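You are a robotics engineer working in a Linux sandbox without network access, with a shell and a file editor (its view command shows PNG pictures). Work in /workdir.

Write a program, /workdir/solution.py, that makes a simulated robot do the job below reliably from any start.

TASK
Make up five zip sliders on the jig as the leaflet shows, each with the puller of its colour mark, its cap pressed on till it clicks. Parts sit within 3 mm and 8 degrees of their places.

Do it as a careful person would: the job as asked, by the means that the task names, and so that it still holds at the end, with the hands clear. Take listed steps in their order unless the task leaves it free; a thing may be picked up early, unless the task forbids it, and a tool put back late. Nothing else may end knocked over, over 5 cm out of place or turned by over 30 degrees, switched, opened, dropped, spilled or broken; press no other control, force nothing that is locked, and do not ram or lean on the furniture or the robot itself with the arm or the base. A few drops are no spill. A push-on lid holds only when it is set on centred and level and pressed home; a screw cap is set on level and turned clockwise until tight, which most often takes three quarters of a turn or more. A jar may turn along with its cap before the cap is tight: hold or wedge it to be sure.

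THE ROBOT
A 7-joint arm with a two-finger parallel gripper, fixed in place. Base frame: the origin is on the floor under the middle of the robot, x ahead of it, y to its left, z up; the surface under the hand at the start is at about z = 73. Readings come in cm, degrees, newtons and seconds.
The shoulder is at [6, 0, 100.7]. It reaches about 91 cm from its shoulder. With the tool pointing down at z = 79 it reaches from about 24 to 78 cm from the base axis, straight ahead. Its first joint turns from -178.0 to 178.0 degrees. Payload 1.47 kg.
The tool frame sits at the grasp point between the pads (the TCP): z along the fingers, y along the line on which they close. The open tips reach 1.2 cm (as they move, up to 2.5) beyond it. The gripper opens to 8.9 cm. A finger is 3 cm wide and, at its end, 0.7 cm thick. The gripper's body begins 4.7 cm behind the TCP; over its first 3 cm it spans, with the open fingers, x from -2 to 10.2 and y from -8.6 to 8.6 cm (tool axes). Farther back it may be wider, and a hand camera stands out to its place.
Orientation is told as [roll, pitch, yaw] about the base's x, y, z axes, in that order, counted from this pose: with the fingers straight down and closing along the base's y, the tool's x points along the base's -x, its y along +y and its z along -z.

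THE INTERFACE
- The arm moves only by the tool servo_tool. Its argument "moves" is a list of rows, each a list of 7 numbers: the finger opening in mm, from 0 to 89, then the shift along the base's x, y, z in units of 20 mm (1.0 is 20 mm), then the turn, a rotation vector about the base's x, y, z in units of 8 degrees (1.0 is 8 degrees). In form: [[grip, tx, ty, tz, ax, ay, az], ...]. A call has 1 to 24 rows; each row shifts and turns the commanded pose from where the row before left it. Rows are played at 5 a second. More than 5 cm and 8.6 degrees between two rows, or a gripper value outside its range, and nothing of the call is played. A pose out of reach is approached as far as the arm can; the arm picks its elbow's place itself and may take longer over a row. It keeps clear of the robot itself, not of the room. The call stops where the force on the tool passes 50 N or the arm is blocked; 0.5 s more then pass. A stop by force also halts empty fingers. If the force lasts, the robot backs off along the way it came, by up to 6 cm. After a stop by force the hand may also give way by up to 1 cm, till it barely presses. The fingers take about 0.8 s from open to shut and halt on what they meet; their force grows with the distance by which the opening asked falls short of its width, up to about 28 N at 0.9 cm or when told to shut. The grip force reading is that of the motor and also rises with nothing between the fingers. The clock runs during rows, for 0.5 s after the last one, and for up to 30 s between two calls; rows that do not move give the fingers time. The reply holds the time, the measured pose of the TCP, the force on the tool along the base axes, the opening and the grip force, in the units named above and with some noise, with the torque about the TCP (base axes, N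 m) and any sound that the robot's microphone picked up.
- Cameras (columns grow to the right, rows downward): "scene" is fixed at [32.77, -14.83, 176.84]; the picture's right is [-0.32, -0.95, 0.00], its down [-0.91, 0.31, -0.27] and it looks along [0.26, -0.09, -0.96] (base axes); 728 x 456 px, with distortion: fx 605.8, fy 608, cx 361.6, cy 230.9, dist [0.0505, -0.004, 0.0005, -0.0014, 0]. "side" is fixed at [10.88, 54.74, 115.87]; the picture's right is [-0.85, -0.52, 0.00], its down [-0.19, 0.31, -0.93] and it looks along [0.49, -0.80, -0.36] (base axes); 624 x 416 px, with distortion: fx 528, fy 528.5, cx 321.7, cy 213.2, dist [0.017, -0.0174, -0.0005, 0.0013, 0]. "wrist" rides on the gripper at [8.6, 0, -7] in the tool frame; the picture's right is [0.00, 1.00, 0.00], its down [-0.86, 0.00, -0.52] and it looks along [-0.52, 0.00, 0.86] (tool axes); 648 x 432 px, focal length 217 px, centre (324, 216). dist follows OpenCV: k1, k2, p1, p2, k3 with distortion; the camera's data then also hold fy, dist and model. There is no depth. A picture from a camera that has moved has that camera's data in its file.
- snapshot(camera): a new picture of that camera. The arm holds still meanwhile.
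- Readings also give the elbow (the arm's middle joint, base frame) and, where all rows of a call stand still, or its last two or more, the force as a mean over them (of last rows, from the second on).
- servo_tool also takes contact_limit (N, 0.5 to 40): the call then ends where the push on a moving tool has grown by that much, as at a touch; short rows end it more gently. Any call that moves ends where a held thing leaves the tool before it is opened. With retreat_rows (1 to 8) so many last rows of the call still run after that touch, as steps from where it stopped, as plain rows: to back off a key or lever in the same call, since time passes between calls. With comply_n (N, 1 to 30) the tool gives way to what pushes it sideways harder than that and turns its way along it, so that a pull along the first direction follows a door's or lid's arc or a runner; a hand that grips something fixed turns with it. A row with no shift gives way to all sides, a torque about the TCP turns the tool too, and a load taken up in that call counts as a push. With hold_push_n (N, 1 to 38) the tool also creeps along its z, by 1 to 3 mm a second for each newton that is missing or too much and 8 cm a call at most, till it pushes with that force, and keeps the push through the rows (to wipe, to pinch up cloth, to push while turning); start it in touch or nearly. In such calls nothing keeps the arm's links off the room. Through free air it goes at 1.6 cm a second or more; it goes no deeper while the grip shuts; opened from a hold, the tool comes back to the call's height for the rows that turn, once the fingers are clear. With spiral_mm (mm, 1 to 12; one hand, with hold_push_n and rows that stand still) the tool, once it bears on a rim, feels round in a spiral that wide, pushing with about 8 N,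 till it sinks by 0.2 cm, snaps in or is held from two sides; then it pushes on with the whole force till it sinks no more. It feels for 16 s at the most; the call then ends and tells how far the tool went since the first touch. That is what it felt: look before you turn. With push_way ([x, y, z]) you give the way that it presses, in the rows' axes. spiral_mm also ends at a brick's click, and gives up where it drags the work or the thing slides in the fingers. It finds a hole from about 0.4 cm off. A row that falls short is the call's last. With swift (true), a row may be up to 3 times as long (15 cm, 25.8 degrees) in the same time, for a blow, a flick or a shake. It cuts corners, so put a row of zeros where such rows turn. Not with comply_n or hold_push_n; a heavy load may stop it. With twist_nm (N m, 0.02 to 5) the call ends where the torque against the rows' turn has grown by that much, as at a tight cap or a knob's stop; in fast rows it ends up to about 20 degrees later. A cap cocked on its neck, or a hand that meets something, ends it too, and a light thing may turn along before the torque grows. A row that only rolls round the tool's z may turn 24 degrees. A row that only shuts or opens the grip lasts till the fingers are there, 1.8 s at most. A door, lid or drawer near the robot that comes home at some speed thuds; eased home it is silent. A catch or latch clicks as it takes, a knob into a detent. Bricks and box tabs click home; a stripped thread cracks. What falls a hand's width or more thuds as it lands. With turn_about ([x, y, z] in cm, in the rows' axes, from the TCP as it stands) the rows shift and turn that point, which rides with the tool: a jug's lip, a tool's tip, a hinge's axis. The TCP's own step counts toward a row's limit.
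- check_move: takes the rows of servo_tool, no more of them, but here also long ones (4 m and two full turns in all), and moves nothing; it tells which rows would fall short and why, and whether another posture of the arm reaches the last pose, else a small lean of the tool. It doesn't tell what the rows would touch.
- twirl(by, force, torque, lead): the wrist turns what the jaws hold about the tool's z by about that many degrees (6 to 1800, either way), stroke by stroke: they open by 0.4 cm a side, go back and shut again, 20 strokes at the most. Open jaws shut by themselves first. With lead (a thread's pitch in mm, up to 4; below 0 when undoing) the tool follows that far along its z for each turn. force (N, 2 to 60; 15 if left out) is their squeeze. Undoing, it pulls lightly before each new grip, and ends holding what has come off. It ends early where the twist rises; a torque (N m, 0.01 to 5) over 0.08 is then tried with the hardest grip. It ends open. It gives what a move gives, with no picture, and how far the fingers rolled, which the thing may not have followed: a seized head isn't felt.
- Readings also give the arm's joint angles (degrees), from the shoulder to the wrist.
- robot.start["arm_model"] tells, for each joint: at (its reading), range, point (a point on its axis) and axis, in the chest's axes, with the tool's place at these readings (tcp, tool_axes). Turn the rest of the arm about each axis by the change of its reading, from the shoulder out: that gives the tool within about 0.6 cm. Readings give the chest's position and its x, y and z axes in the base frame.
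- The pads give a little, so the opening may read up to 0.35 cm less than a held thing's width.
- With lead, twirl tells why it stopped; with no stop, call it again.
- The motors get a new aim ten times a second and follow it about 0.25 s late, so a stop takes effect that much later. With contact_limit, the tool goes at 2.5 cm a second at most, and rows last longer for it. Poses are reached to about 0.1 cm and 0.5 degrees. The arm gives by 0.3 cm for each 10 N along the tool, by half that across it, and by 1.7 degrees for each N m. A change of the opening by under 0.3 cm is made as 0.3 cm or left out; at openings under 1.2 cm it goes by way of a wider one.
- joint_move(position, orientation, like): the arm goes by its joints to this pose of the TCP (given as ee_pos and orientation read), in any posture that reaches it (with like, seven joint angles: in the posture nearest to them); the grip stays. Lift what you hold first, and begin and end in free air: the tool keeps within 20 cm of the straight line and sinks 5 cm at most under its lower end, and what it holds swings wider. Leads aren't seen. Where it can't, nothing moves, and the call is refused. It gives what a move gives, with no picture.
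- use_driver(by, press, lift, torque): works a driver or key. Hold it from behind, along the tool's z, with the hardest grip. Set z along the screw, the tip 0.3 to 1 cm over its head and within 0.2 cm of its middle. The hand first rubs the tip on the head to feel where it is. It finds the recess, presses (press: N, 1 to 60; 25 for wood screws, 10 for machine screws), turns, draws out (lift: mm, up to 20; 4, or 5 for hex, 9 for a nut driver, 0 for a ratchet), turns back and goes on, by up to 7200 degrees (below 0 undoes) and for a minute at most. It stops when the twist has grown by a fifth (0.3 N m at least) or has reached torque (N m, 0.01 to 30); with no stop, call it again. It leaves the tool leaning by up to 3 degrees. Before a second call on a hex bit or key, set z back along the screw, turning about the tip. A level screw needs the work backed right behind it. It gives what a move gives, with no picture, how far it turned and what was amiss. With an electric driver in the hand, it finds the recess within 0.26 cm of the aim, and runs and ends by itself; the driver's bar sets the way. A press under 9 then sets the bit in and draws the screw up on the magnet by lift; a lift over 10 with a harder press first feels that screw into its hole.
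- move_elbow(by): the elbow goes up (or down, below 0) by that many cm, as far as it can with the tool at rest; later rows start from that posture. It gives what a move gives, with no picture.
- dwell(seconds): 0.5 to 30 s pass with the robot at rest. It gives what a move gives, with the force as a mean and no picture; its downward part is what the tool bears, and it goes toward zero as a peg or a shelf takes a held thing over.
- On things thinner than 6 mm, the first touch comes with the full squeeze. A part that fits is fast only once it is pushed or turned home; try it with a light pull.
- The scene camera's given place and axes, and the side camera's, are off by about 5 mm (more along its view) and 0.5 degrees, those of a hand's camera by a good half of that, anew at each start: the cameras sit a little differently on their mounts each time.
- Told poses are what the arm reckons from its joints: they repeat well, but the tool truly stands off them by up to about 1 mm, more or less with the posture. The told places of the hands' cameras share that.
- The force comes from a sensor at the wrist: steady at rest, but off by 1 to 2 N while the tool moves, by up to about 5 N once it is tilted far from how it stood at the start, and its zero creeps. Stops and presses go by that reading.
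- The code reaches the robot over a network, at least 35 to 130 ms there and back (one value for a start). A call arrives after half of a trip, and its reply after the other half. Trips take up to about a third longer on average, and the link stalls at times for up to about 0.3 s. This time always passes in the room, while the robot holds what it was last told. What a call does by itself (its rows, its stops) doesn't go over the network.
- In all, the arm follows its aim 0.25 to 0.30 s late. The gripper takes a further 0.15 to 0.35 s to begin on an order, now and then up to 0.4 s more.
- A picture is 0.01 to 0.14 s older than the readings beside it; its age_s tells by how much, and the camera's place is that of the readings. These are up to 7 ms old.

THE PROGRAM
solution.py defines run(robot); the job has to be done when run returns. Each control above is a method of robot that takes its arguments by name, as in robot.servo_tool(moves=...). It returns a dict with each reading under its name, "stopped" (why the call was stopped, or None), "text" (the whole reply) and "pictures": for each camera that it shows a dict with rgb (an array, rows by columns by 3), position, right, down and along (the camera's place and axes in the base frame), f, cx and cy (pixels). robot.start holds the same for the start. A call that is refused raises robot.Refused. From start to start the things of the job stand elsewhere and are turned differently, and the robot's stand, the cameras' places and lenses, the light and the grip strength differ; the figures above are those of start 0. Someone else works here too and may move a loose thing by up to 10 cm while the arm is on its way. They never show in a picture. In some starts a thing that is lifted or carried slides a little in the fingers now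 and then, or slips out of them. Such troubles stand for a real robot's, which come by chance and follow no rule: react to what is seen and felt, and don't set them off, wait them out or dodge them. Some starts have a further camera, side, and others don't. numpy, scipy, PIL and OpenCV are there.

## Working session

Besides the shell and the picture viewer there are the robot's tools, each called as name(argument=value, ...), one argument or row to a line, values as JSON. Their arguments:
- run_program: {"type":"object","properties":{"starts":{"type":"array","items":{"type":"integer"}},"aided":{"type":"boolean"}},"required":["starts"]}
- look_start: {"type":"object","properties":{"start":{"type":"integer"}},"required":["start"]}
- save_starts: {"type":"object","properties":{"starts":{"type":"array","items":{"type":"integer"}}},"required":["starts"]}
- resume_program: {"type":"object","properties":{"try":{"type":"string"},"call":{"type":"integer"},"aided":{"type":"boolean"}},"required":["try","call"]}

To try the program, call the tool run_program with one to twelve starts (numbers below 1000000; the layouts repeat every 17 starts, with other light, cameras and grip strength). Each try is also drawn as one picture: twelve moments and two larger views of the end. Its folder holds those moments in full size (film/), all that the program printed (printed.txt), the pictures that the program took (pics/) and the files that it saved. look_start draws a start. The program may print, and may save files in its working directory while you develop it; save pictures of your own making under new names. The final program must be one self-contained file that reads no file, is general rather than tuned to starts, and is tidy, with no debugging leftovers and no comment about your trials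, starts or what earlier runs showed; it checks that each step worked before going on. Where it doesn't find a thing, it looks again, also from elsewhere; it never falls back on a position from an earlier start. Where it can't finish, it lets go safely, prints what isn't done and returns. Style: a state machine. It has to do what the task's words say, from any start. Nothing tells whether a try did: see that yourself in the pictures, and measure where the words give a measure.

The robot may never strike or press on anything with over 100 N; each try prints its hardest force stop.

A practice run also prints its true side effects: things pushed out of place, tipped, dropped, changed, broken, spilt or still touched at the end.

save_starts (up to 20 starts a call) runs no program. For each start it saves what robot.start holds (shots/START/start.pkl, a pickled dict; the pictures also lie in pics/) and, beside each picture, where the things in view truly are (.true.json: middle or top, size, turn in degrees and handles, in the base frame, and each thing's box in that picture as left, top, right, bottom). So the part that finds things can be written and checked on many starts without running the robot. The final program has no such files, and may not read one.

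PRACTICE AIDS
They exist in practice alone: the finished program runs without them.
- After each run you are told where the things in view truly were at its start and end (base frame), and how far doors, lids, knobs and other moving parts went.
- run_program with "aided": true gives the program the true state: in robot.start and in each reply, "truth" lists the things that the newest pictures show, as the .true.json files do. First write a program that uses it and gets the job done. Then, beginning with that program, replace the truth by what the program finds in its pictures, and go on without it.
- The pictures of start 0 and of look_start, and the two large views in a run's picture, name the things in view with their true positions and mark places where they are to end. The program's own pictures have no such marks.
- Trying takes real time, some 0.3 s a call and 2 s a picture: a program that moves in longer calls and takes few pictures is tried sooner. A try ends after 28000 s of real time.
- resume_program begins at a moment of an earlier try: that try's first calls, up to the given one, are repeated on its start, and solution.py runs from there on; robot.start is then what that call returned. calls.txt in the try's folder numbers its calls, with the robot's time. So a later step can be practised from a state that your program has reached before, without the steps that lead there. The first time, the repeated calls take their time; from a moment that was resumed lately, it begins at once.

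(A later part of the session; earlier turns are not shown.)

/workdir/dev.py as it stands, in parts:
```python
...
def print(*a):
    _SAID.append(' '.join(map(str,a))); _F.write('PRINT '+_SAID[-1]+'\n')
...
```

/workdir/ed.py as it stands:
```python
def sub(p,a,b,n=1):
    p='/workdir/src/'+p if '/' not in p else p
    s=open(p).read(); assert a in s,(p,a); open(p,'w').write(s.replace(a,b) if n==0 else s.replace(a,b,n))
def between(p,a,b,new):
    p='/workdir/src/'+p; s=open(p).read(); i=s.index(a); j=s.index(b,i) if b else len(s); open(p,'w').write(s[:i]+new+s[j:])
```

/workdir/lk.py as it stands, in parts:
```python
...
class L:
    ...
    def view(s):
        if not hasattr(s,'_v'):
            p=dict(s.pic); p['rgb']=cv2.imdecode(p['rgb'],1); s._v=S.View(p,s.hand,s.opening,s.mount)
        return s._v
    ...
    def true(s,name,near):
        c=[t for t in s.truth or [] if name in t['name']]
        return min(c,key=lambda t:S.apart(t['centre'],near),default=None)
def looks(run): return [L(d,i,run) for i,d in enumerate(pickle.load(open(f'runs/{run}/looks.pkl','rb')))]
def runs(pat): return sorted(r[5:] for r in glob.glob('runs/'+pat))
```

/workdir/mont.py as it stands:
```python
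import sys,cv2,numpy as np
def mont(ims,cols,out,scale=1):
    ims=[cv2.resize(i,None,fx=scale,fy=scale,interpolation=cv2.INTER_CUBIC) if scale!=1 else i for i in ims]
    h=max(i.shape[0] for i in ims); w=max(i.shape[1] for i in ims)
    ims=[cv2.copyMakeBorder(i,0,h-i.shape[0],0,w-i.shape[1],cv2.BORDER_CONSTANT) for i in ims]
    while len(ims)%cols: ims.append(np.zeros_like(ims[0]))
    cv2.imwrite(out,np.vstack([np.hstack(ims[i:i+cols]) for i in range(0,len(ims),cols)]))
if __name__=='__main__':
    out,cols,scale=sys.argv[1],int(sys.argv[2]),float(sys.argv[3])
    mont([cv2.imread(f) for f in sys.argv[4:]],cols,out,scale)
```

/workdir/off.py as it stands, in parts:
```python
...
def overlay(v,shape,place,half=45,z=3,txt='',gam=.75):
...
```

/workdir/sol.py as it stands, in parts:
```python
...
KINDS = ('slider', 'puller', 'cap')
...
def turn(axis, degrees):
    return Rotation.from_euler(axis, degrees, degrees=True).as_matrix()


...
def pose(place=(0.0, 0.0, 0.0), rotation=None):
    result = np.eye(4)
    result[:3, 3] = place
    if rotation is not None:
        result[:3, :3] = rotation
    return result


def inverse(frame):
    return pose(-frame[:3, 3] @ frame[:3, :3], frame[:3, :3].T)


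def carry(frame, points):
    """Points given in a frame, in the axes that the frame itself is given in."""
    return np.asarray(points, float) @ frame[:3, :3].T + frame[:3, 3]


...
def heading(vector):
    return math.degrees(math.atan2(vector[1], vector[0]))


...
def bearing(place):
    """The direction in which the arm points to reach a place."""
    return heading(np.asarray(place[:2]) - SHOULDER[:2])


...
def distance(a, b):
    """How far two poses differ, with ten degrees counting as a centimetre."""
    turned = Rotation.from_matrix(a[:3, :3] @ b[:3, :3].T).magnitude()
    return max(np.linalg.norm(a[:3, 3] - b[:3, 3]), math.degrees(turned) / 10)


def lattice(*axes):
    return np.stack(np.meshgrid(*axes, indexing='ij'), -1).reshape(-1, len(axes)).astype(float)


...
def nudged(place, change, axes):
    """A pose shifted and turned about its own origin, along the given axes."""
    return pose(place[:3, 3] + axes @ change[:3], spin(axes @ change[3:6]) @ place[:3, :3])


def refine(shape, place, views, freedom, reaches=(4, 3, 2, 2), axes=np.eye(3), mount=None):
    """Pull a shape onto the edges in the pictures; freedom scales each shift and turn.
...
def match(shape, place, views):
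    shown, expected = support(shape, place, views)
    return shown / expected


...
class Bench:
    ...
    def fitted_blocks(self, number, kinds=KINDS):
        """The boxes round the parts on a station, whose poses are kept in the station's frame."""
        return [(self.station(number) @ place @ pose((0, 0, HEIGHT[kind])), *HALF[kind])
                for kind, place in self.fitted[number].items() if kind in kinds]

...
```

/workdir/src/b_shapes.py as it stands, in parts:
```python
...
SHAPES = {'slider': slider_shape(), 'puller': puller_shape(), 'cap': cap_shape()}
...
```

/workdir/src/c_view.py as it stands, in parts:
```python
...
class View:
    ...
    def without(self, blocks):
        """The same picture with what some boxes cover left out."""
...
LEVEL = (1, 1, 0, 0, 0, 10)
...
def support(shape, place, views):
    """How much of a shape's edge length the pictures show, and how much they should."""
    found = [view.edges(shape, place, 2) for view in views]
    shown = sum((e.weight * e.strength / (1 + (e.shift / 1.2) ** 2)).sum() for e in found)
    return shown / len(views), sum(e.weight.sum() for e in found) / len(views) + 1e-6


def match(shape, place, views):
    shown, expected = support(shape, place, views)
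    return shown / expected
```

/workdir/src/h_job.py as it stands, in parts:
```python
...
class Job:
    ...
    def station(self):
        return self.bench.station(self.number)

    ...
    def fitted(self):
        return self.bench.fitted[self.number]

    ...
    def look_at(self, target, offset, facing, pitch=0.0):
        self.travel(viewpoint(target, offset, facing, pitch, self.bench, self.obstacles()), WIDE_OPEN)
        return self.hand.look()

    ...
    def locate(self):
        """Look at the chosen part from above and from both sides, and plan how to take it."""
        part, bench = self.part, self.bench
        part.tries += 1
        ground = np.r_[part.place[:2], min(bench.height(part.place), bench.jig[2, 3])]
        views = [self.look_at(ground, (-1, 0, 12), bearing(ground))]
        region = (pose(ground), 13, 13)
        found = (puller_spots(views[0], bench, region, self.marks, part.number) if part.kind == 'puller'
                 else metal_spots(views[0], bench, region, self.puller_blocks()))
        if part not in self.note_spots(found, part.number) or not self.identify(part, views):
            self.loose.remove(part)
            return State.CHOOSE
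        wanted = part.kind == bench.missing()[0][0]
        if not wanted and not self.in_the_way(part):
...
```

```bash
cd /workdir; sed -n 300,600p src/h_job.py; cat dev.py lk.py t19.py ed.py build.sh mk.sh
```

```text
        if fit.kind == 'cap' and fit.upright:
            hollow, side = max((hollowness(fit.place, side, views), side) for side in (1, -1))
            opening_way = side * fit.place[:3, 1] if hollow > 0.3 else opening_way
        self.grasp, self.rolling, self.after_pick_up = None, False, State.SET_DOWN
        if wanted and fit.flat and len(part.shunned) < 2:
            if opening_way[2] < -0.9:
                self.grasp = fitting_grasp(fit, *setting)
                if self.grasp:
                    self.after_pick_up = State.LAY_ON if fit.kind == 'puller' else State.REGRIP
            else:
                self.grasp = rolling_grasp(fit, opening_way, *setting)
                self.rolling = self.grasp is not None
        self.grasp = self.grasp or moving_grasp(fit, *setting, part.shunned)
        if not self.grasp:
            part.tries += 2
            raise Setback(f'there is no room to take a {fit.kind}')
        self.number = part.number if fit.kind == 'puller' else self.bench.missing()[0][1]
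        return State.PICK_UP

    # -------- handling parts

    def pick_up(self):
        hand, grasp, part = self.hand, self.grasp, self.part
        part.shunned.append(grasp)
        self.travel(grasp.before, grasp.opening)
        hand.go(grasp.before, 0.1)
        # A puller is so thin that the tips have to go right down to what it lies on.
        if hand.feel(grasp.frame @ pose((0, 0, 0.14 * (part.kind == 'puller'))), 0.2, 4.0):
            if carry(inverse(hand.frame), grasp.frame[:3, 3])[2] > 0.3:
                raise Setback(f'the fingers met something beside the {part.kind}')
            hand.move(hand.commanded @ pose((0, 0, -0.02)))
        hand.take(part.kind, grasp, part.fit.place)
        self.loose.remove(part)
        hand.go(raised(hand.commanded, 1.2))
        part.shunned.clear()
        return self.after_pick_up

    def set_down(self):
        hand, held = self.hand, self.hand.held
        goal = putting_pose(held, self.rolling, hand.frame[:3, 3], self.bench, self.obstacles())
        if goal is None:
            raise Setback(f'there is no clear place for the {held.kind}')
        self.touch_down(goal, 1.3)
        hand.release(held.grasp.opening + 0.6)
        self.lose_part()
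        hand.go(raised(hand.frame, 2.5))
        return State.LOCATE

    def lose_part(self):
        """The part that was in hand counts as loose again, under the finger tips."""
        self.part.place, self.part.fit = carry(self.hand.frame, (0, 0, TIP)), None
        self.part.place[2] = self.bench.height(self.part.place) + 0.9
        self.loose.append(self.part)

    def regrip(self):
        """Stand a slider or cap on the plate before its station, see how it stands, take it anew."""
        hand, grasp, kind = self.hand, self.hand.held.grasp, self.part.kind
        self.touch_down(self.hand_for(self.station @ pose((STAGE_X, 0, 0))), 1.0)
        hand.release(4.4)
        view = hand.look()
        if not self.track_jig(view):
            self.loose = []
            raise Setback('the jig is not where it was')
        fit = locate(kind, np.r_[hand.frame[:2, 3], self.station[2, 3] + 0.9], [view], self.bench)
        askew = heading(fit.place[:3, 0]) - heading(hand.frame[:3, 0])
        if not fit.upright or fit.match < 0.5 or abs(wrap(2 * askew) / 2 if kind == 'cap' else wrap(askew)) > 15:
            raise Setback(f'the {kind} does not stand right on the plate')
        if kind == 'cap':
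            self.examine('slider', view)
        # The pads had centred the part, so a little offset across them is the camera's own.
        aside = carry(inverse(hand.frame), fit.place[:3, 3])[1]
        aside *= abs(aside) < 0.15
        tips = HEIGHT['slider'] + 0.13 if kind == 'slider' else 0.2
        goal = (pose(fit.place[:3, 3], hand_down(heading(self.station[:3, 0])))
                @ pose((0, -aside, -TIP - tips)))
        hand.aim = grasp.opening
        hand.move(goal)
        hand.take(kind, grasp, fit.place)
        hand.held.offset[1, 3] = aside
        return State.SLIDE_ON if kind == 'slider' else State.CAP_ON

    # -------- the leaflet's steps

    def slide_on(self):
        """Slide the held slider along the plate onto its tongue, till its mouth meets the bar."""
        hand = self.hand
        home = raised(self.hand_for(self.station @ pose(SEAT['slider'])), -0.02)
        start = home @ pose((carry(inverse(home), hand.frame[:3, 3])[0], 0, 0))
        hand.move(start)
        if not hand.feel(home @ pose((-0.25, 0, 0)), 0.15, 4.5):
            hand.feel(home @ pose((0.15, 0, 0)), 0.04, 2.5)
        if carry(inverse(home), hand.frame[:3, 3])[0] < -0.5:
            hand.feel(start, 0.3, 8.0)
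            raise Setback('the slider caught on its tongue')
        self.fitted['slider'] = pose(SEAT['slider'])
        hand.release(1.8)
        return State.CHECK

    def seat(self, kind):
        """Where a puller or cap belongs on the slider as it stands."""
        lugs = self.station @ self.fitted['slider']
        if kind == 'cap':
            return lugs @ pose(np.subtract(SEAT['cap'], SEAT['slider']))
        window = carry(lugs, (LUG_X[0], 0, HEIGHT['slider']))
        return pose(window, self.station[:3, :3]) @ pose((-WINDOW_X, 0, 0))

    def lay_on(self):
        """Lower the held puller's window over the front lug, and its tail onto the bar."""
        hand, held = self.hand, self.hand.held
        self.travel(raised(self.hand_for(self.seat('puller')), 1.8))
        for _ in range(3):
            hand.go(raised(self.hand_for(self.seat('puller')), 1.5))
            hand.play([hand.STILL])
            view = hand.look()
            place = refine(SHAPES['puller'], hand.frame @ held.offset, [view], (1, 0.3, 0.2, 0, 5, 0),
                           (9, 7, 5, 3, 2, 2), hand.frame[:3, :3])
            if match(SHAPES['puller'], place, [view]) < 0.45:
                break
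            held.offset = inverse(hand.frame) @ place
            if not self.track_jig(view.without([(place @ pose((0, 0, HEIGHT['puller'])), *HALF['puller'])])):
                self.loose = []
                break
            if self.touch_down(self.hand_for(self.seat('puller')), 1.1) < 0.3:
                self.fitted['puller'] = inverse(self.station) @ self.seat('puller')
                hand.release(2.6)
                return State.CHECK
        raise Setback('the puller did not go over its lug')

    def cap_on(self):
        """Lower the held cap until it has the lugs inside it, feeling round if it lands on them."""
        hand = self.hand
        goal = self.hand_for(self.seat('cap'))
        self.travel(raised(goal, 0.8))
        for x, y in ((0, 0), (0.12, 0), (-0.12, 0), (0, 0.14), (0, -0.14), (0.24, 0), (-0.24, 0)):
            aim = goal @ pose((x, y, 0))
            hand.go(raised(aim, 0.6), 0.06)
            hand.feel(raised(aim, -0.05), 0.06, 2.0)
            if hand.frame[2, 3] - goal[2, 3] < 0.32:
                return State.PRESS
        return self.try_again(State.REGRIP, 'the cap did not go over the lugs')

    def try_again(self, state, trouble):
        self.part.tries += 1
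        if self.part.tries >= self.MOST_TRIES:
            raise Setback(trouble)
        return state

    def press(self):
        """Press the cap till it clicks: first in the fingers, then with their tips on its top."""
        hand = self.hand
        clicked = hand.press(25)
        hand.release(2.2)
        self.fitted['cap'] = inverse(self.station) @ self.seat('cap')
        for force in (28, 34):
            if not clicked:
                hand.go(raised(hand.frame, 2.0))
                hand.aim = 0.0
                top = self.seat('cap')[:3, 3] + (HEIGHT['cap'] + TIP) * UP
                self.touch_down(pose(top, hand_down(heading(self.station[:3, 0]))), 0.9)
                clicked = hand.press(force)
        if not clicked:
            del self.fitted['cap']
            raise Setback('the cap did not click')
        return State.CHECK

    # -------- checking and correcting

    def examine(self, kind, view):
        """Fit a part on the station anew, past the parts over it; returns how well it matches."""
        shape = SHAPES[kind]
        views = [view.without(self.bench.fitted_blocks(self.number, KINDS[KINDS.index(kind) + 1:]))]
        places = [refine(shape, self.station @ self.fitted[kind] @ pose((x, 0, 0)), views, LEVEL)
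                  for x in (0, -0.25, 0.25)]
        place = max(places, key=lambda place: support(shape, place, views)[0])
        quality = match(shape, place, views)
        if quality > 0.4:
            self.fitted[kind] = inverse(self.station) @ place
        return quality

    def check(self):
        """Look at a station from above and measure how its parts sit."""
        view = self.look_at(self.station[:3, 3], (0.5, 0, 13), heading(self.station[:3, 0]))
        if not self.track_jig(view):
            self.loose = []
            self.uninspected.append(self.number)
            return State.SURVEY
        for kind in reversed(list(self.fitted)):
            if self.examine(kind, view) <= 0.4 and kind == list(self.fitted)[-1] != 'cap':
                place = (self.station @ self.fitted.pop(kind))[:3, 3] + 0.5 * UP
                self.loose.append(Loose(kind, place, self.number if kind == 'puller' else None))
                print(f'CHECK: the {kind} is not on its station')
                return State.CHOOSE
        errors = {kind: (apart(place[:3, 3], SEAT[kind]), abs(heading(place[:3, 0])))
                  for kind, place in self.fitted.items()}
        self.faults[self.number] = [kind for kind, (off, turned) in errors.items() if off > 0.3 or turned > 8]
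        if self.corrections[self.number] < self.MOST_CORRECTIONS:
            for kind, most, state in (('slider', 0.14, State.PUSH_HOME), ('puller', 0.19, State.STRAIGHTEN)):
                off, turned = errors.get(kind, (0, 0))
                if off > most or turned > 4.5:
                    self.corrections[self.number] += 1
                    return state
        return State.CHOOSE

    def push_home(self):
        """Push the slider against the bar from behind, with shut fingers."""
        hand, level = self.hand, hand_down(0)
        rear = self.fitted['slider'][0, 3] - HALF['slider'][0] - PAD_HALF
        behind = self.station @ pose((rear - 0.4, 0, TIP + 0.25), level)
        self.travel(raised(behind, 1.5))
        if hand.feel(behind, 0.25, 4.0):
            raise Setback('something lies behind the slider')
        hand.feel(self.station @ pose((SLIDER_X - HALF['slider'][0] - PAD_HALF + 0.15, 0, TIP + 0.25), level),
                  0.05, 3.0)
        hand.go(behind)
        return State.CHECK

    def straighten(self):
        """Shut the pads on the puller where it lies, which lines it up, and shift it to its place."""
        hand = self.hand
        shift = SEAT['puller'][0] - self.fitted['puller'][0, 3]
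        hand.aim = 3.0
        self.touch_down(self.station @ pose(np.add(SEAT['puller'], (0.6 - shift, 0, TIP)), hand_down(0)), 1.0)
        hand.move(raised(hand.commanded, 0.04))
        hand.jaws(0.0)
        hand.feel(hand.commanded @ pose((shift, 0, 0)), 0.05, 3.0)
        hand.jaws(2.6)
        return State.CHECK

    def recover(self):
        """Put down what is held, or draw the empty hand back, and carry on."""
        hand = self.hand
        if self.marks is None:
            hand.go(raised(hand.frame, 4))
            hand.jaws(WIDE_OPEN)
            self.surveys += 1
            return State.FIND_BENCH if self.surveys < self.MOST_SURVEYS else State.FINISH
        if hand.held:
            self.rolling = False
            self.part.tries += 1
            return State.SET_DOWN if self.part.tries <= self.MOST_TRIES else State.FINISH
        if hand.aim == 0.0:
            hand.jaws(hand.opening + 1.0)
        if self.part and self.part not in self.loose and self.part.kind not in self.fitted:
            self.lose_part()
        hand.go(hand.frame @ pose((0, 0, -2.2)))
        return State.CHOOSE

    def finish(self):
        """Let go of anything held, lift the hand clear and say what is not done."""
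        hand = self.hand
        try:
            if hand.held:
                hand.feel(raised(hand.frame, -15), 0.25, 3.0)
                hand.release(hand.opening + 1.2)
            hand.go(raised(hand.frame, max(0.0, TABLE_Z + 18 - hand.frame[2, 3])), 1.0)
        except (Setback, hand.robot.Refused) as setback:
            print(f'FINISH: {setback}')
        undone = ([f'no {kind} on station {number + 1}' for kind, number in self.bench.missing()]
                  if self.bench else ['nothing was made up'])
        undone += [f'the {kind} on station {number + 1} is out of place'
                   for number, kinds in self.faults.items() for kind in kinds]
        print('Not done: ' + '; '.join(undone) if undone else 'All five zip sliders are made up.')


def run(robot):
    Job(robot).run()


# ======== development only
import pickle, time as _time, traceback
_LOG=[]
def _wrap():
    note=Hand.note; look=Hand.look; play=Hand.play
    def n(self,reply):
        self.reply=reply; self.t=reply['t']
        _F.write('   t %.1f p %s o %s F %s op %.2f %.1f %s %s\n'%(reply['t'],reply['ee_pos'],reply['orientation'],reply['contact_force'],reply['opening'],reply['grip_force'],reply.get('heard') or '',(reply['stopped'] or '')[:110]))
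        return note(self,reply)
    def l(self):
        r=self.robot.snapshot(camera='wrist'); pic=r['pictures']['wrist']
        v=View(pic,self.frame,self.opening,self.mount); v.pic=pic; v.truth=r.get('truth')
        _LOG.append(dict(state=_J.state,pic={k:(cv2.imencode('.png',x)[1] if k=='rgb' else x) for k,x in pic.items()},hand=self.frame,opening=self.opening,mount=self.mount,truth=v.truth,bench=copy.deepcopy(_J.bench and vars(_J.bench)),number=_J.number,held=self.held and (self.held.kind,self.held.offset.copy()),part=_J.part and (_J.part.kind,_J.part.place.copy(),_J.part.number),marks=_J.marks))
        _F.write('   LOOK %d\n'%(len(_LOG)-1)); _J.truth=v.truth
        return v
    Hand.note=n; Hand.look=l
    for st in State:
        def mk(st,f):
            def g(self):
                self.state=st.name; _F.write('%s t=%.0f n=%s part=%s\n'%(st.name,self.hand.t,self.number,self.part and (self.part.kind,self.part.place.round(2).tolist(),self.part.tries)))
                try: r=f(self)
                except Setback as e: _F.write('  SETBACK %s\n'%e); raise
                if st.name in('CALIBRATE','SURVEY'): _F.write('  STOCK %s\n'%[(p.kind,p.place.round(1).tolist(),len(p.areas),round(float(np.median(p.areas)),1)) for p in self.loose])
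                if st.name=='LOCATE' and r is State.PICK_UP:
                    g_=self.grasp; fa,le=attitude(g_.frame); ft=self.part.fit
                    _F.write('  PLAN %s flat %s tilt %.0f match %.2f -> %s roll %s width %.1f open %.1f facing %.0f lean %.0f at %s\n'%(ft.kind,ft.flat,angle(ft.place[:3,2],UP),ft.match,self.after_pick_up.name,self.rolling,g_.grip.width,g_.opening,fa,np.linalg.norm(le),g_.frame[:3,3].round(2)))
                if st.name=='CHECK': _F.write('  SIT %d %s\n'%(self.number,{k:(*(p[:2,3]-SEAT[k][:2]).round(2).tolist(),round(heading(p[:3,0]),1)) for k,p in self.fitted.items()}))
                _F.flush(); return r
            return g
        setattr(Job,st.name.lower(),mk(st,getattr(Job,st.name.lower())))
    def spy(cls,name,fmt):
        f=getattr(cls,name)
        def g(self,*a,**k):
            r=f(self,*a,**k); _F.write(('  %s %s\n'%(name,fmt(self,a,r))).replace('np.float64','')); return r
        setattr(cls,name,g)
    spy(Job,'examine',lambda s,a,r:'%s %.2f %s'%(a[0],r,s.fitted[a[0]][:2,3].round(2)))
    spy(Job,'touch_down',lambda s,a,r:'%.2f'%r)
    spy(Job,'identify',lambda s,a,r:(r,a[0].kind,a[0].place.round(2).tolist(),a[0].fit and (round(a[0].fit.match,2),round(a[0].fit.merit,1))))
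    spy(Job,'track_jig',lambda s,a,r:(r,s.bench.jig[:3,3].round(2).tolist(),round(heading(s.bench.jig[:3,0]),2),round(match(JIG,s.bench.jig,[a[0].without(s.bench.assemblies())]),2)))
    spy(Hand,'take',lambda s,a,r:'%s offset %s'%(a[0],s.held.offset[:3,3].round(2)))
import builtins
_SAID=[]
def print(*a):
    _SAID.append(' '.join(map(str,a))); _F.write('PRINT '+_SAID[-1]+'\n')
def run(robot):
    Job.MOST_STEPS=260
    global _F,_J
    _F=open('log.txt','w'); _wrap(); _J=Job(robot); _J.state=''
    try: _J.run()
    except Exception: print(traceback.format_exc()[-900:])
    finally:
        _F.close(); pickle.dump(_LOG,open('looks.pkl','wb'))
    builtins.print('t=%.0f pics=%d said=%d | '%(_J.hand.t,len(_LOG),len(_SAID))+' | '.join(x[:70] for x in _SAID[:-1][:6])+' || '+_SAID[-1][-700:])
import pickle,glob,numpy as np,cv2
import sol as S
from off import overlay,mont
np.set_printoptions(precision=2,suppress=True,linewidth=170)
class L:
    def __init__(s,d,i,run):
        s.__dict__.update(d); s.i=i; s.run=run
    @property
    def view(s):
        if not hasattr(s,'_v'):
            p=dict(s.pic); p['rgb']=cv2.imdecode(p['rgb'],1); s._v=S.View(p,s.hand,s.opening,s.mount)
        return s._v
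    @property
    def B(s): return S.Bench(**{k:v for k,v in s.bench.items()})
    def true(s,name,near):
        c=[t for t in s.truth or [] if name in t['name']]
        return min(c,key=lambda t:S.apart(t['centre'],near),default=None)
def looks(run): return [L(d,i,run) for i,d in enumerate(pickle.load(open(f'runs/{run}/looks.pkl','rb')))]
def runs(pat): return sorted(r[5:] for r in glob.glob('runs/'+pat))
from lk import *
import sys
for r in runs(sys.argv[1]):
  for l in looks(r):
    if l.state!='LAY_ON': continue
    P=l.hand@l.held[1]; t=l.true('puller',P[:3,3]); v=l.view; sh=S.SHAPES['puller']
    Q=S.refine(sh,P,[v],(1,.3,.2,0,5,0),(9,7,5,3,2,2),l.hand[:3,:3])
    d=S.inverse(P)@Q
    print(r[4:],t['name'][:3],'true',np.array(t['centre'])-S.carry(P,(0,0,.2)),t['tilt'],'fit',S.carry(Q,(0,0,.2))-S.carry(P,(0,0,.2)),'pitch %.1f'%np.degrees(d[2,0]),'%.2f'%S.match(sh,Q,[v]))
def sub(p,a,b,n=1):
    p='/workdir/src/'+p if '/' not in p else p
    s=open(p).read(); assert a in s,(p,a); open(p,'w').write(s.replace(a,b) if n==0 else s.replace(a,b,n))
def between(p,a,b,new):
    p='/workdir/src/'+p; s=open(p).read(); i=s.index(a); j=s.index(b,i) if b else len(s); open(p,'w').write(s[:i]+new+s[j:])
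#!/bin/bash
cd /workdir; cat src/[a-z]_*.py > sol.py
#!/bin/bash
cd /workdir; ./build.sh; cat sol.py dev.py > solution.py; python -m pyflakes sol.py 2>/dev/null; python -c "import sol"
```

```bash
cd /workdir; ./build.sh; cat off.py | head -50; python t19.py '011*'
```

```text
import pickle,glob,numpy as np,cv2
import sol as S
from scipy.spatial.transform import Rotation as Rot
from mont import mont
np.set_printoptions(precision=2,suppress=True,linewidth=170)
RUNS=sorted([r[5:] for r in glob.glob('runs/00[78]_start*')],key=lambda r:int(r.split('start')[1]))
def toolpose(p,o): return S.pose(p,Rot.from_euler('xyz',o,degrees=True).as_matrix()@np.diag([-1.,1,-1]))
def data(run,mount=np.eye(4),only=None):
    d=pickle.load(open(f'runs/{run}/data.pkl','rb')); out={'J':d['J'],'touch':d['touch'],'parts':[]}
    for tag,pic,p,o in d['log']:
        if only and (tag if isinstance(tag,str) else 'part') not in only: continue
        v=S.View(pic,toolpose(p,o),8.87,mount)
        if isinstance(tag,str): out.setdefault(tag,[]).append(v)
        elif tag[1]['name'] not in('zip slider','slider cap'): continue
        elif out['parts'] and out['parts'][-1][0]==tag[1]: out['parts'][-1][1].append(v)
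        else: out['parts'].append((tag[1],[v]))
    return out
def overlay(v,shape,place,half=45,z=3,txt='',gam=.75):
    u=v.project(place[:3,3]+place[:3,2]*.6); x0,y0=np.int32(u)-half
    im=cv2.getRectSubPix(np.uint8(255*(v.rgb[:,:,::-1]/255)**gam),(2*half+1,2*half+1),(float(x0+half),float(y0+half)))
    im=cv2.resize(im,None,fx=z,fy=z,interpolation=cv2.INTER_CUBIC)
    px,n,sh,pl=v.expect(shape,place)
    for p,a,b in zip(px,sh,pl):
        if max(abs(a),b)>.03: cv2.circle(im,tuple(np.int32(((p-(x0,y0)+.5)*z-.5)*8)),8,(0,0,255) if abs(a)>b else (255,0,255),-1,cv2.LINE_AA,3)
    cv2.putText(im,txt,(2,12),0,.42,(0,255,255)); return im
start0 blu true [ 0.01 -0.11 -0.03] 0 fit [ 0.07  0.02 -0.11] pitch 3.7 0.66
start0 yel true [ 0.04 -0.05 -0.02] 0 fit [0.05 0.03 0.03] pitch 0.4 0.83
start0 red true [ 0.05 -0.06 -0.05] 0 fit [ 0.19  0.   -0.12] pitch 8.8 0.60
start0 red true [-0.2  -0.04  0.12] 9 fit [-0.23  0.    0.09] pitch -8.5 0.82
start0 ora true [ 0.08 -0.11 -0.01] 0 fit [0.19 0.01 0.03] pitch 4.5 0.69
start0 ora true [-0.18 -0.06  0.05] 5 fit [-0.03 -0.02  0.1 ] pitch -3.6 0.80
start0 gre true [ 0.07 -0.1  -0.01] 1 fit [-0.01  0.03 -0.13] pitch 3.7 0.69
start3 blu true [0.03 0.03 0.02] 0 fit [ 0.19 -0.03 -0.15] pitch 8.6 0.62
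start3 yel true [-0.03  0.05  0.01] 0 fit [ 0.11 -0.01 -0.01] pitch 4.7 0.70
start3 red true [ 0.04  0.02 -0.02] 0 fit [ 0.08 -0.02 -0.03] pitch 4.7 0.62
start3 ora true [ 0.01  0.   -0.02] 0 fit [ 0.15 -0.01 -0.01] pitch 4.5 0.73
start3 gre true [-0.03  0.01  0.02] 0 fit [ 0.07  0.03 -0.25] pitch 7.8 0.61
start5 blu true [ 0.05  0.06 -0.03] 0 fit [ 0.1   0.   -0.04] pitch 4.1 0.66
start5 yel true [ 0.11  0.05 -0.  ] 0 fit [0.06 0.01 0.06] pitch 0.6 0.86
start5 red true [ 0.02  0.1  -0.04] 0 fit [ 0.05  0.03 -0.12] pitch 4.0 0.68
start5 ora true [ 0.09  0.08 -0.05] 0 fit [ 0.13  0.03 -0.09] pitch 4.1 0.69
start5 gre true [0.03 0.03 0.  ] 0 fit [ 0.09 -0.01 -0.08] pitch 4.1 0.68
start8 blu true [ 0.01 -0.   -0.08] 0 fit [ 0.15 -0.06 -0.17] pitch 8.5 0.65
start8 yel true [ 0.01 -0.05 -0.04] 0 fit [ 0.2  -0.02 -0.06] pitch 8.7 0.65
start8 red true [-0.02 -0.02 -0.06] 0 fit [ 0.18 -0.05 -0.13] pitch 8.7 0.59
start8 red true [-0.11  0.05  0.14] 9 fit [-0.17  0.02  0.12] pitch -8.4 0.80
start8 ora true [ 0.02 -0.05 -0.08] 0 fit [ 0.2  -0.04 -0.11] pitch 8.5 0.64
start8 gre true [-0.01 -0.07 -0.02] 0 fit [ 0.15 -0.05 -0.11] pitch 8.2 0.64
```

View /workdir/start0/pics/000_scene.png

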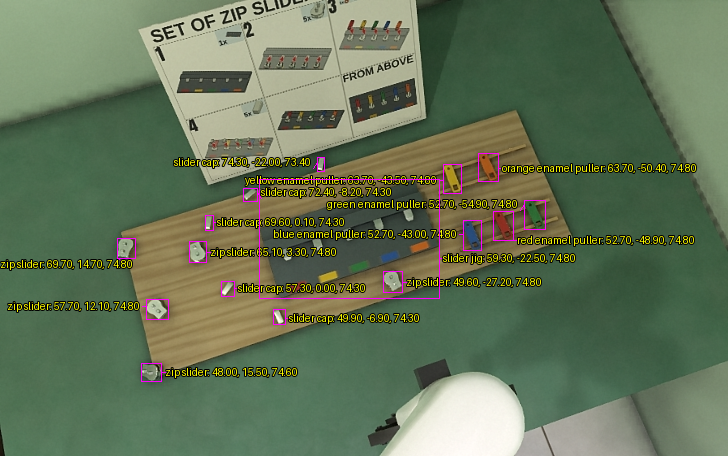

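```bash
cd /workdir; cat > t20.py <<'E'
from lk import *
import sys
ims=[]
for r in ['011_start8','011_start3']:
  for l in [l for l in looks(r) if l.state=='LAY_ON'][:3]:
    P=l.hand@l.held[1]; v=l.view; sh=S.SHAPES['puller']
    Q=S.refine(sh,P,[v],(1,.3,.2,0,5,0),(9,7,5,3,2,2),l.hand[:3,:3])
    ims+= [overlay(v,sh,P,60,3,'prior %.2f'%S.match(sh,P,[v])),overlay(v,sh,Q,60,3,'fit %.2f'%S.match(sh,Q,[v]))]
cv2.imwrite('v/a.png',np.vstack([np.hstack(ims[k:k+4]) for k in range(0,12,4)]))
E
python t20.py
```

```text
(no output)
```

View /workdir/v/a.png

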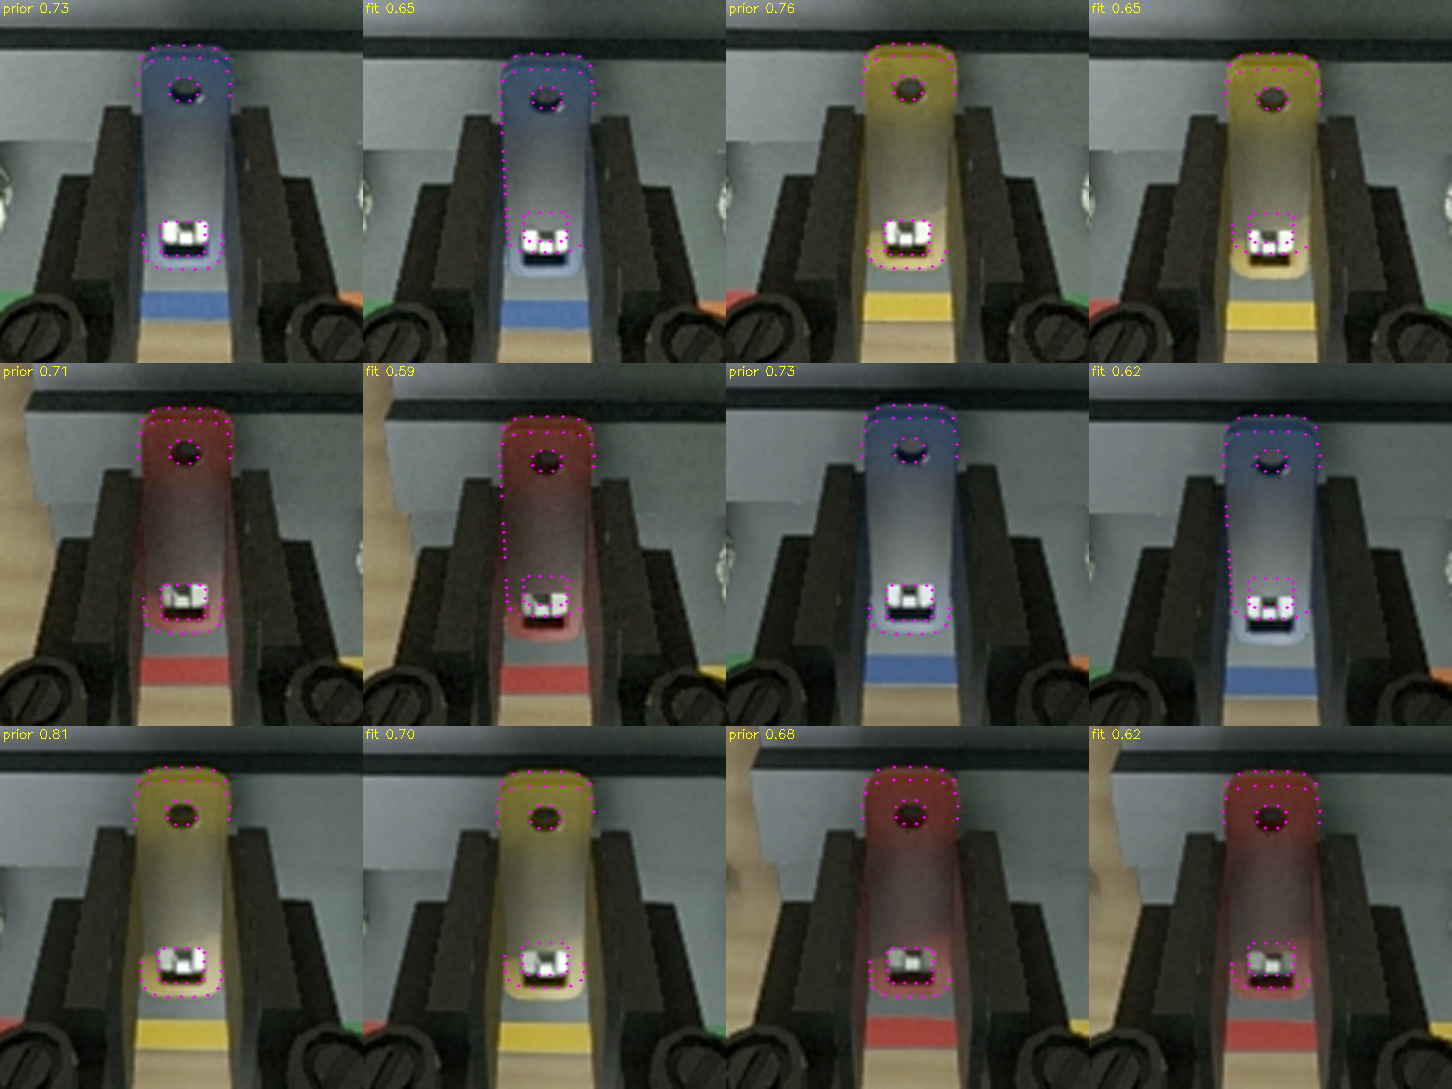

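```bash
cd /workdir; cat > t19.py <<'E'
from lk import *
import sys,time
rng=np.random.default_rng(0)
def best(sh,P,views,changes,freedom,axes):
    fits=[S.refine(sh,S.nudged(P,c,axes),views,freedom,(3,2,2),axes) for c in changes]
    return max(fits,key=lambda f:S.match(sh,f,views))
for r in runs(sys.argv[1]):
  for l in looks(r):
    if l.state!='LAY_ON': continue
    P0=l.hand@l.held[1]; t=l.true('puller',P0[:3,3]); v=l.view; sh=S.SHAPES['puller']
    out=[]
    for k in range(3):
        P=P0 if k==0 else S.nudged(P0,rng.uniform(-1,1,6)*(.6,0,.2,0,10,0),l.hand[:3,:3])
        t0=time.time()
        Q=best(sh,P,[v],S.lattice([0,-.3,.3,-.6,.6],[0],[0],[0],[0,-8,8],[0]),(.3,.1,.15,0,4,0),l.hand[:3,:3])
        d=S.inverse(P0)@Q
        out.append('%s p%.0f m%.2f'%((S.carry(Q,(0,0,.2))-t['centre'])[[0,2]],np.degrees(d[2,0]),S.match(sh,Q,[v])))
    print(r[4:],t['name'][:3],t['tilt'],' | '.join(out),'%.2f'%(time.time()-t0))
E
python t19.py '011*'
```

```text
start0 blu 0 [0.04 0.04] p0 m0.76 | [0.14 0.16] p1 m0.76 | [-0.03 -0.03] p-0 m0.76 0.03
start0 yel 0 [0.   0.04] p0 m0.83 | [-0.03  0.  ] p0 m0.83 | [0.11 0.16] p1 m0.83 0.03
start0 red 0 [-0.01  0.09] p0 m0.77 | [-0.13 -0.04] p-1 m0.76 | [0.05 0.16] p1 m0.77 0.03
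start0 red 9 [-0.07 -0.06] p-9 m0.82 | [-0.1  -0.21] p-5 m0.67 | [-0.17 -0.01] p-6 m0.68 0.03
start0 ora 0 [0.   0.06] p0 m0.83 | [-0.04  0.02] p0 m0.82 | [0.03 0.1 ] p1 m0.83 0.03
start0 ora 5 [-0.09 -0.01] p-1 m0.70 | [0.19 0.08] p-3 m0.80 | [0.13 0.03] p-4 m0.80 0.03
start0 gre 1 [-0.09  0.01] p0 m0.76 | [-0.09  0.02] p0 m0.74 | [-0.15 -0.05] p-0 m0.76 0.03
start3 blu 0 [0.04 0.03] p1 m0.76 | [-0.01 -0.03] p0 m0.76 | [0.16 0.17] p2 m0.75 0.03
start3 yel 0 [0.06 0.05] p1 m0.84 | [-0.01 -0.04] p-0 m0.83 | [0.1 0.1] p1 m0.84 0.03
start3 red 0 [-0.02  0.07] p0 m0.73 | [-0.05  0.05] p1 m0.73 | [-0.09 -0.02] p-1 m0.72 0.03
start3 ora 0 [0.07 0.06] p0 m0.84 | [-0.05 -0.08] p-1 m0.82 | [0.15 0.15] p1 m0.84 0.03
start3 gre 0 [ 0.01 -0.03] p0 m0.74 | [0.05 0.02] p1 m0.74 | [-0.01 -0.06] p0 m0.74 0.03
start5 blu 0 [-0.03  0.04] p1 m0.78 | [0.1  0.18] p1 m0.75 | [0.01 0.32] p-5 m0.66 0.03
start5 yel 0 [-0.07  0.04] p0 m0.86 | [-0.15 -0.05] p-0 m0.85 | [-0.14 -0.04] p-0 m0.85 0.03
start5 red 0 [0.01 0.04] p0 m0.81 | [0.03 0.06] p1 m0.81 | [-0.03 -0.  ] p0 m0.81 0.03
start5 ora 0 [-0.01  0.05] p0 m0.84 | [0.05 0.11] p1 m0.84 | [0.01 0.06] p1 m0.85 0.03
start5 gre 0 [ 0.01 -0.01] p1 m0.83 | [-0.08 -0.1 ] p-0 m0.82 | [0.05 0.04] p1 m0.83 0.03
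start8 blu 0 [0.01 0.1 ] p0 m0.78 | [-0.09 -0.02] p-0 m0.78 | [0.11 0.22] p1 m0.78 0.03
start8 yel 0 [0.02 0.11] p0 m0.84 | [-0.06  0.  ] p-1 m0.83 | [-0.06  0.01] p-1 m0.83 0.03
start8 red 0 [0.04 0.07] p0 m0.77 | [-0.01  0.02] p-0 m0.76 | [0.1  0.14] p1 m0.77 0.03
start8 red 9 [-0.11 -0.07] p-9 m0.80 | [-0.04 -0.29] p-1 m0.58 | [-0.02  0.  ] p-8 m0.80 0.03
start8 ora 0 [0.05 0.15] p1 m0.86 | [0.05 0.15] p0 m0.86 | [-0.01  0.08] p-0 m0.85 0.03
start8 gre 0 [0.01 0.05] p0 m0.79 | [-0.03  0.01] p-0 m0.79 | [0.07 0.13] p1 m0.79 0.03
```

```bash
cd /workdir; python - <<'E'
from ed import *
sub('c_view.py','''    shown, expected = support(shape, place, views)
    return shown / expected
''','''    shown, expected = support(shape, place, views)
    return shown / expected


def best_fit(shape, guesses, views, freedom, axes=np.eye(3)):
    """The best of the fits begun at several guesses, with its match; the first guess is favoured."""
    places = [refine(shape, guess, views, freedom, (3, 2, 2), axes) for guess in guesses]
    fits = [(place, match(shape, place, views)) for place in places]
    return max(fits, key=lambda fit: fit[1] - 0.04 * distance(fit[0], guesses[0]))
''')
sub('h_job.py','''            place = refine(SHAPES['puller'], hand.frame @ held.offset, [view], (1, 0.3, 0.2, 0, 5, 0),
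                           (9, 7, 5, 3, 2, 2), hand.frame[:3, :3])
            if match(SHAPES['puller'], place, [view]) < 0.45:
                break
''','''            axes = hand.frame[:3, :3]
            guesses = [nudged(hand.frame @ held.offset, slip, axes) for slip in
                       lattice([0, -0.25, 0.25, -0.5, 0.5], [0], [0], [0], [0, -4, 4, -8, 8, -12, 12], [0])]
            place, quality = best_fit(SHAPES['puller'], guesses, [view], (0.3, 0.1, 0.1, 0, 4, 0), axes)
            if quality < 0.45:
                break
''')
between('h_job.py','''        shape = SHAPES[kind]
        views = [view.without(self.bench.fitted_blocks''','''        if quality > 0.4:''','''        views = [view.without(self.bench.fitted_blocks(self.number, KINDS[KINDS.index(kind) + 1:]))]
        guesses = [self.station @ self.fitted[kind] @ pose((x, 0, 0), turn('z', yaw))
                   for x in (0, -0.2, 0.2, -0.4, 0.4) for yaw in (0, -5, 5)]
        place, quality = best_fit(SHAPES[kind], guesses, views, LEVEL)
''')
sub('h_job.py',"view = self.look_at(self.station[:3, 3], (0.5, 0, 13), heading(self.station[:3, 0]))","view = self.look_at(self.station[:3, 3], (1, 0, 13), heading(self.station[:3, 0]), 15)")
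sub('h_job.py',"views = [self.look_at(ground, (-1, 0, 12), bearing(ground))]","views = [self.look_at(ground, (0, 0, 12.5), bearing(ground), 12)]")
E
./mk.sh; cat > t21.py <<'E'
# puller locate with the present shape, against truth
from lk import *
import sys
for r in runs(sys.argv[1]):
  L=looks(r); i=0; out=[]
  while i<len(L)-2:
    l=L[i]
    if all(x.state=='LOCATE' and x.part[0]=='puller' for x in L[i:i+3]) and l.part[2]==L[i+2].part[2]:
        near=L[i+2].part[1]; t=l.true('puller',near)
        f=S.locate('puller',near,[x.view for x in L[i:i+3]],l.B)
        out.append('%s m%.2f %s'%(f.middle-t['centre'],f.match,f.flat)); i+=3
    else: i+=1
  print(r,*out,sep='\n  ')
E
python t21.py '011*'
```

```text
011_start0
  [0.01 0.1  0.09] m0.83 False
  [-0.02  0.12  0.01] m0.77 True
  [0.01 0.1  0.01] m0.75 True
  [-0.02  0.1   0.01] m0.75 True
  [0.02 0.09 0.01] m0.79 True
  [0.   0.08 0.01] m0.85 True
  [0.03 0.08 0.01] m0.74 True
  [0.05 0.04 0.09] m0.79 False
  [-0.04  0.15  0.01] m0.67 True
011_start3
  [ 0.01 -0.    0.04] m0.78 True
  [-0.01 -0.02  0.04] m0.84 True
  [-0.01 -0.02  0.04] m0.76 True
  [-0.02 -0.04  0.04] m0.80 True
  [-0.01 -0.04  0.04] m0.74 True
011_start5
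  [-0.07 -0.05  0.02] m0.82 True
  [-0.06 -0.09  0.06] m0.85 False
  [-0.12  0.01  0.02] m0.75 True
  [-0.08 -0.07  0.02] m0.78 True
  [-0.06 -0.07  0.02] m0.82 True
  [-0.09 -0.07  0.02] m0.81 True
011_start8
  [0.02 0.01 0.05] m0.80 True
  [ 0.03 -0.01  0.05] m0.85 True
  [0.02 0.   0.05] m0.78 True
  [ 0.03 -0.01  0.05] m0.81 True
  [ 0.04 -0.03  0.12] m0.80 False
  [-0.03 -0.    0.05] m0.65 True
```

```bash
cd /workdir; sed -i "s/out.append('%s m%.2f %s'%(f.middle-t\['centre'\],f.match,f.flat))/out.append('%s %.0f true %s %s'%(f.flat,S.angle(f.place[:3,2],S.UP),t['tilt'],t['centre'])) if not f.flat or t['tilt'] else 0/" t21.py; python t21.py '011*'; cp solution.py v/sol012.py
```

```text
011_start0
  False 2 true 0 [52.7, -43.0, 74.8]
  False 2 true 0 [52.7, -54.9, 74.8]
011_start3
011_start5
  False 2 true 0 [63.7, -33.5, 74.8]
011_start8
  False 2 true 0 [52.7, -44.9, 74.8]
```

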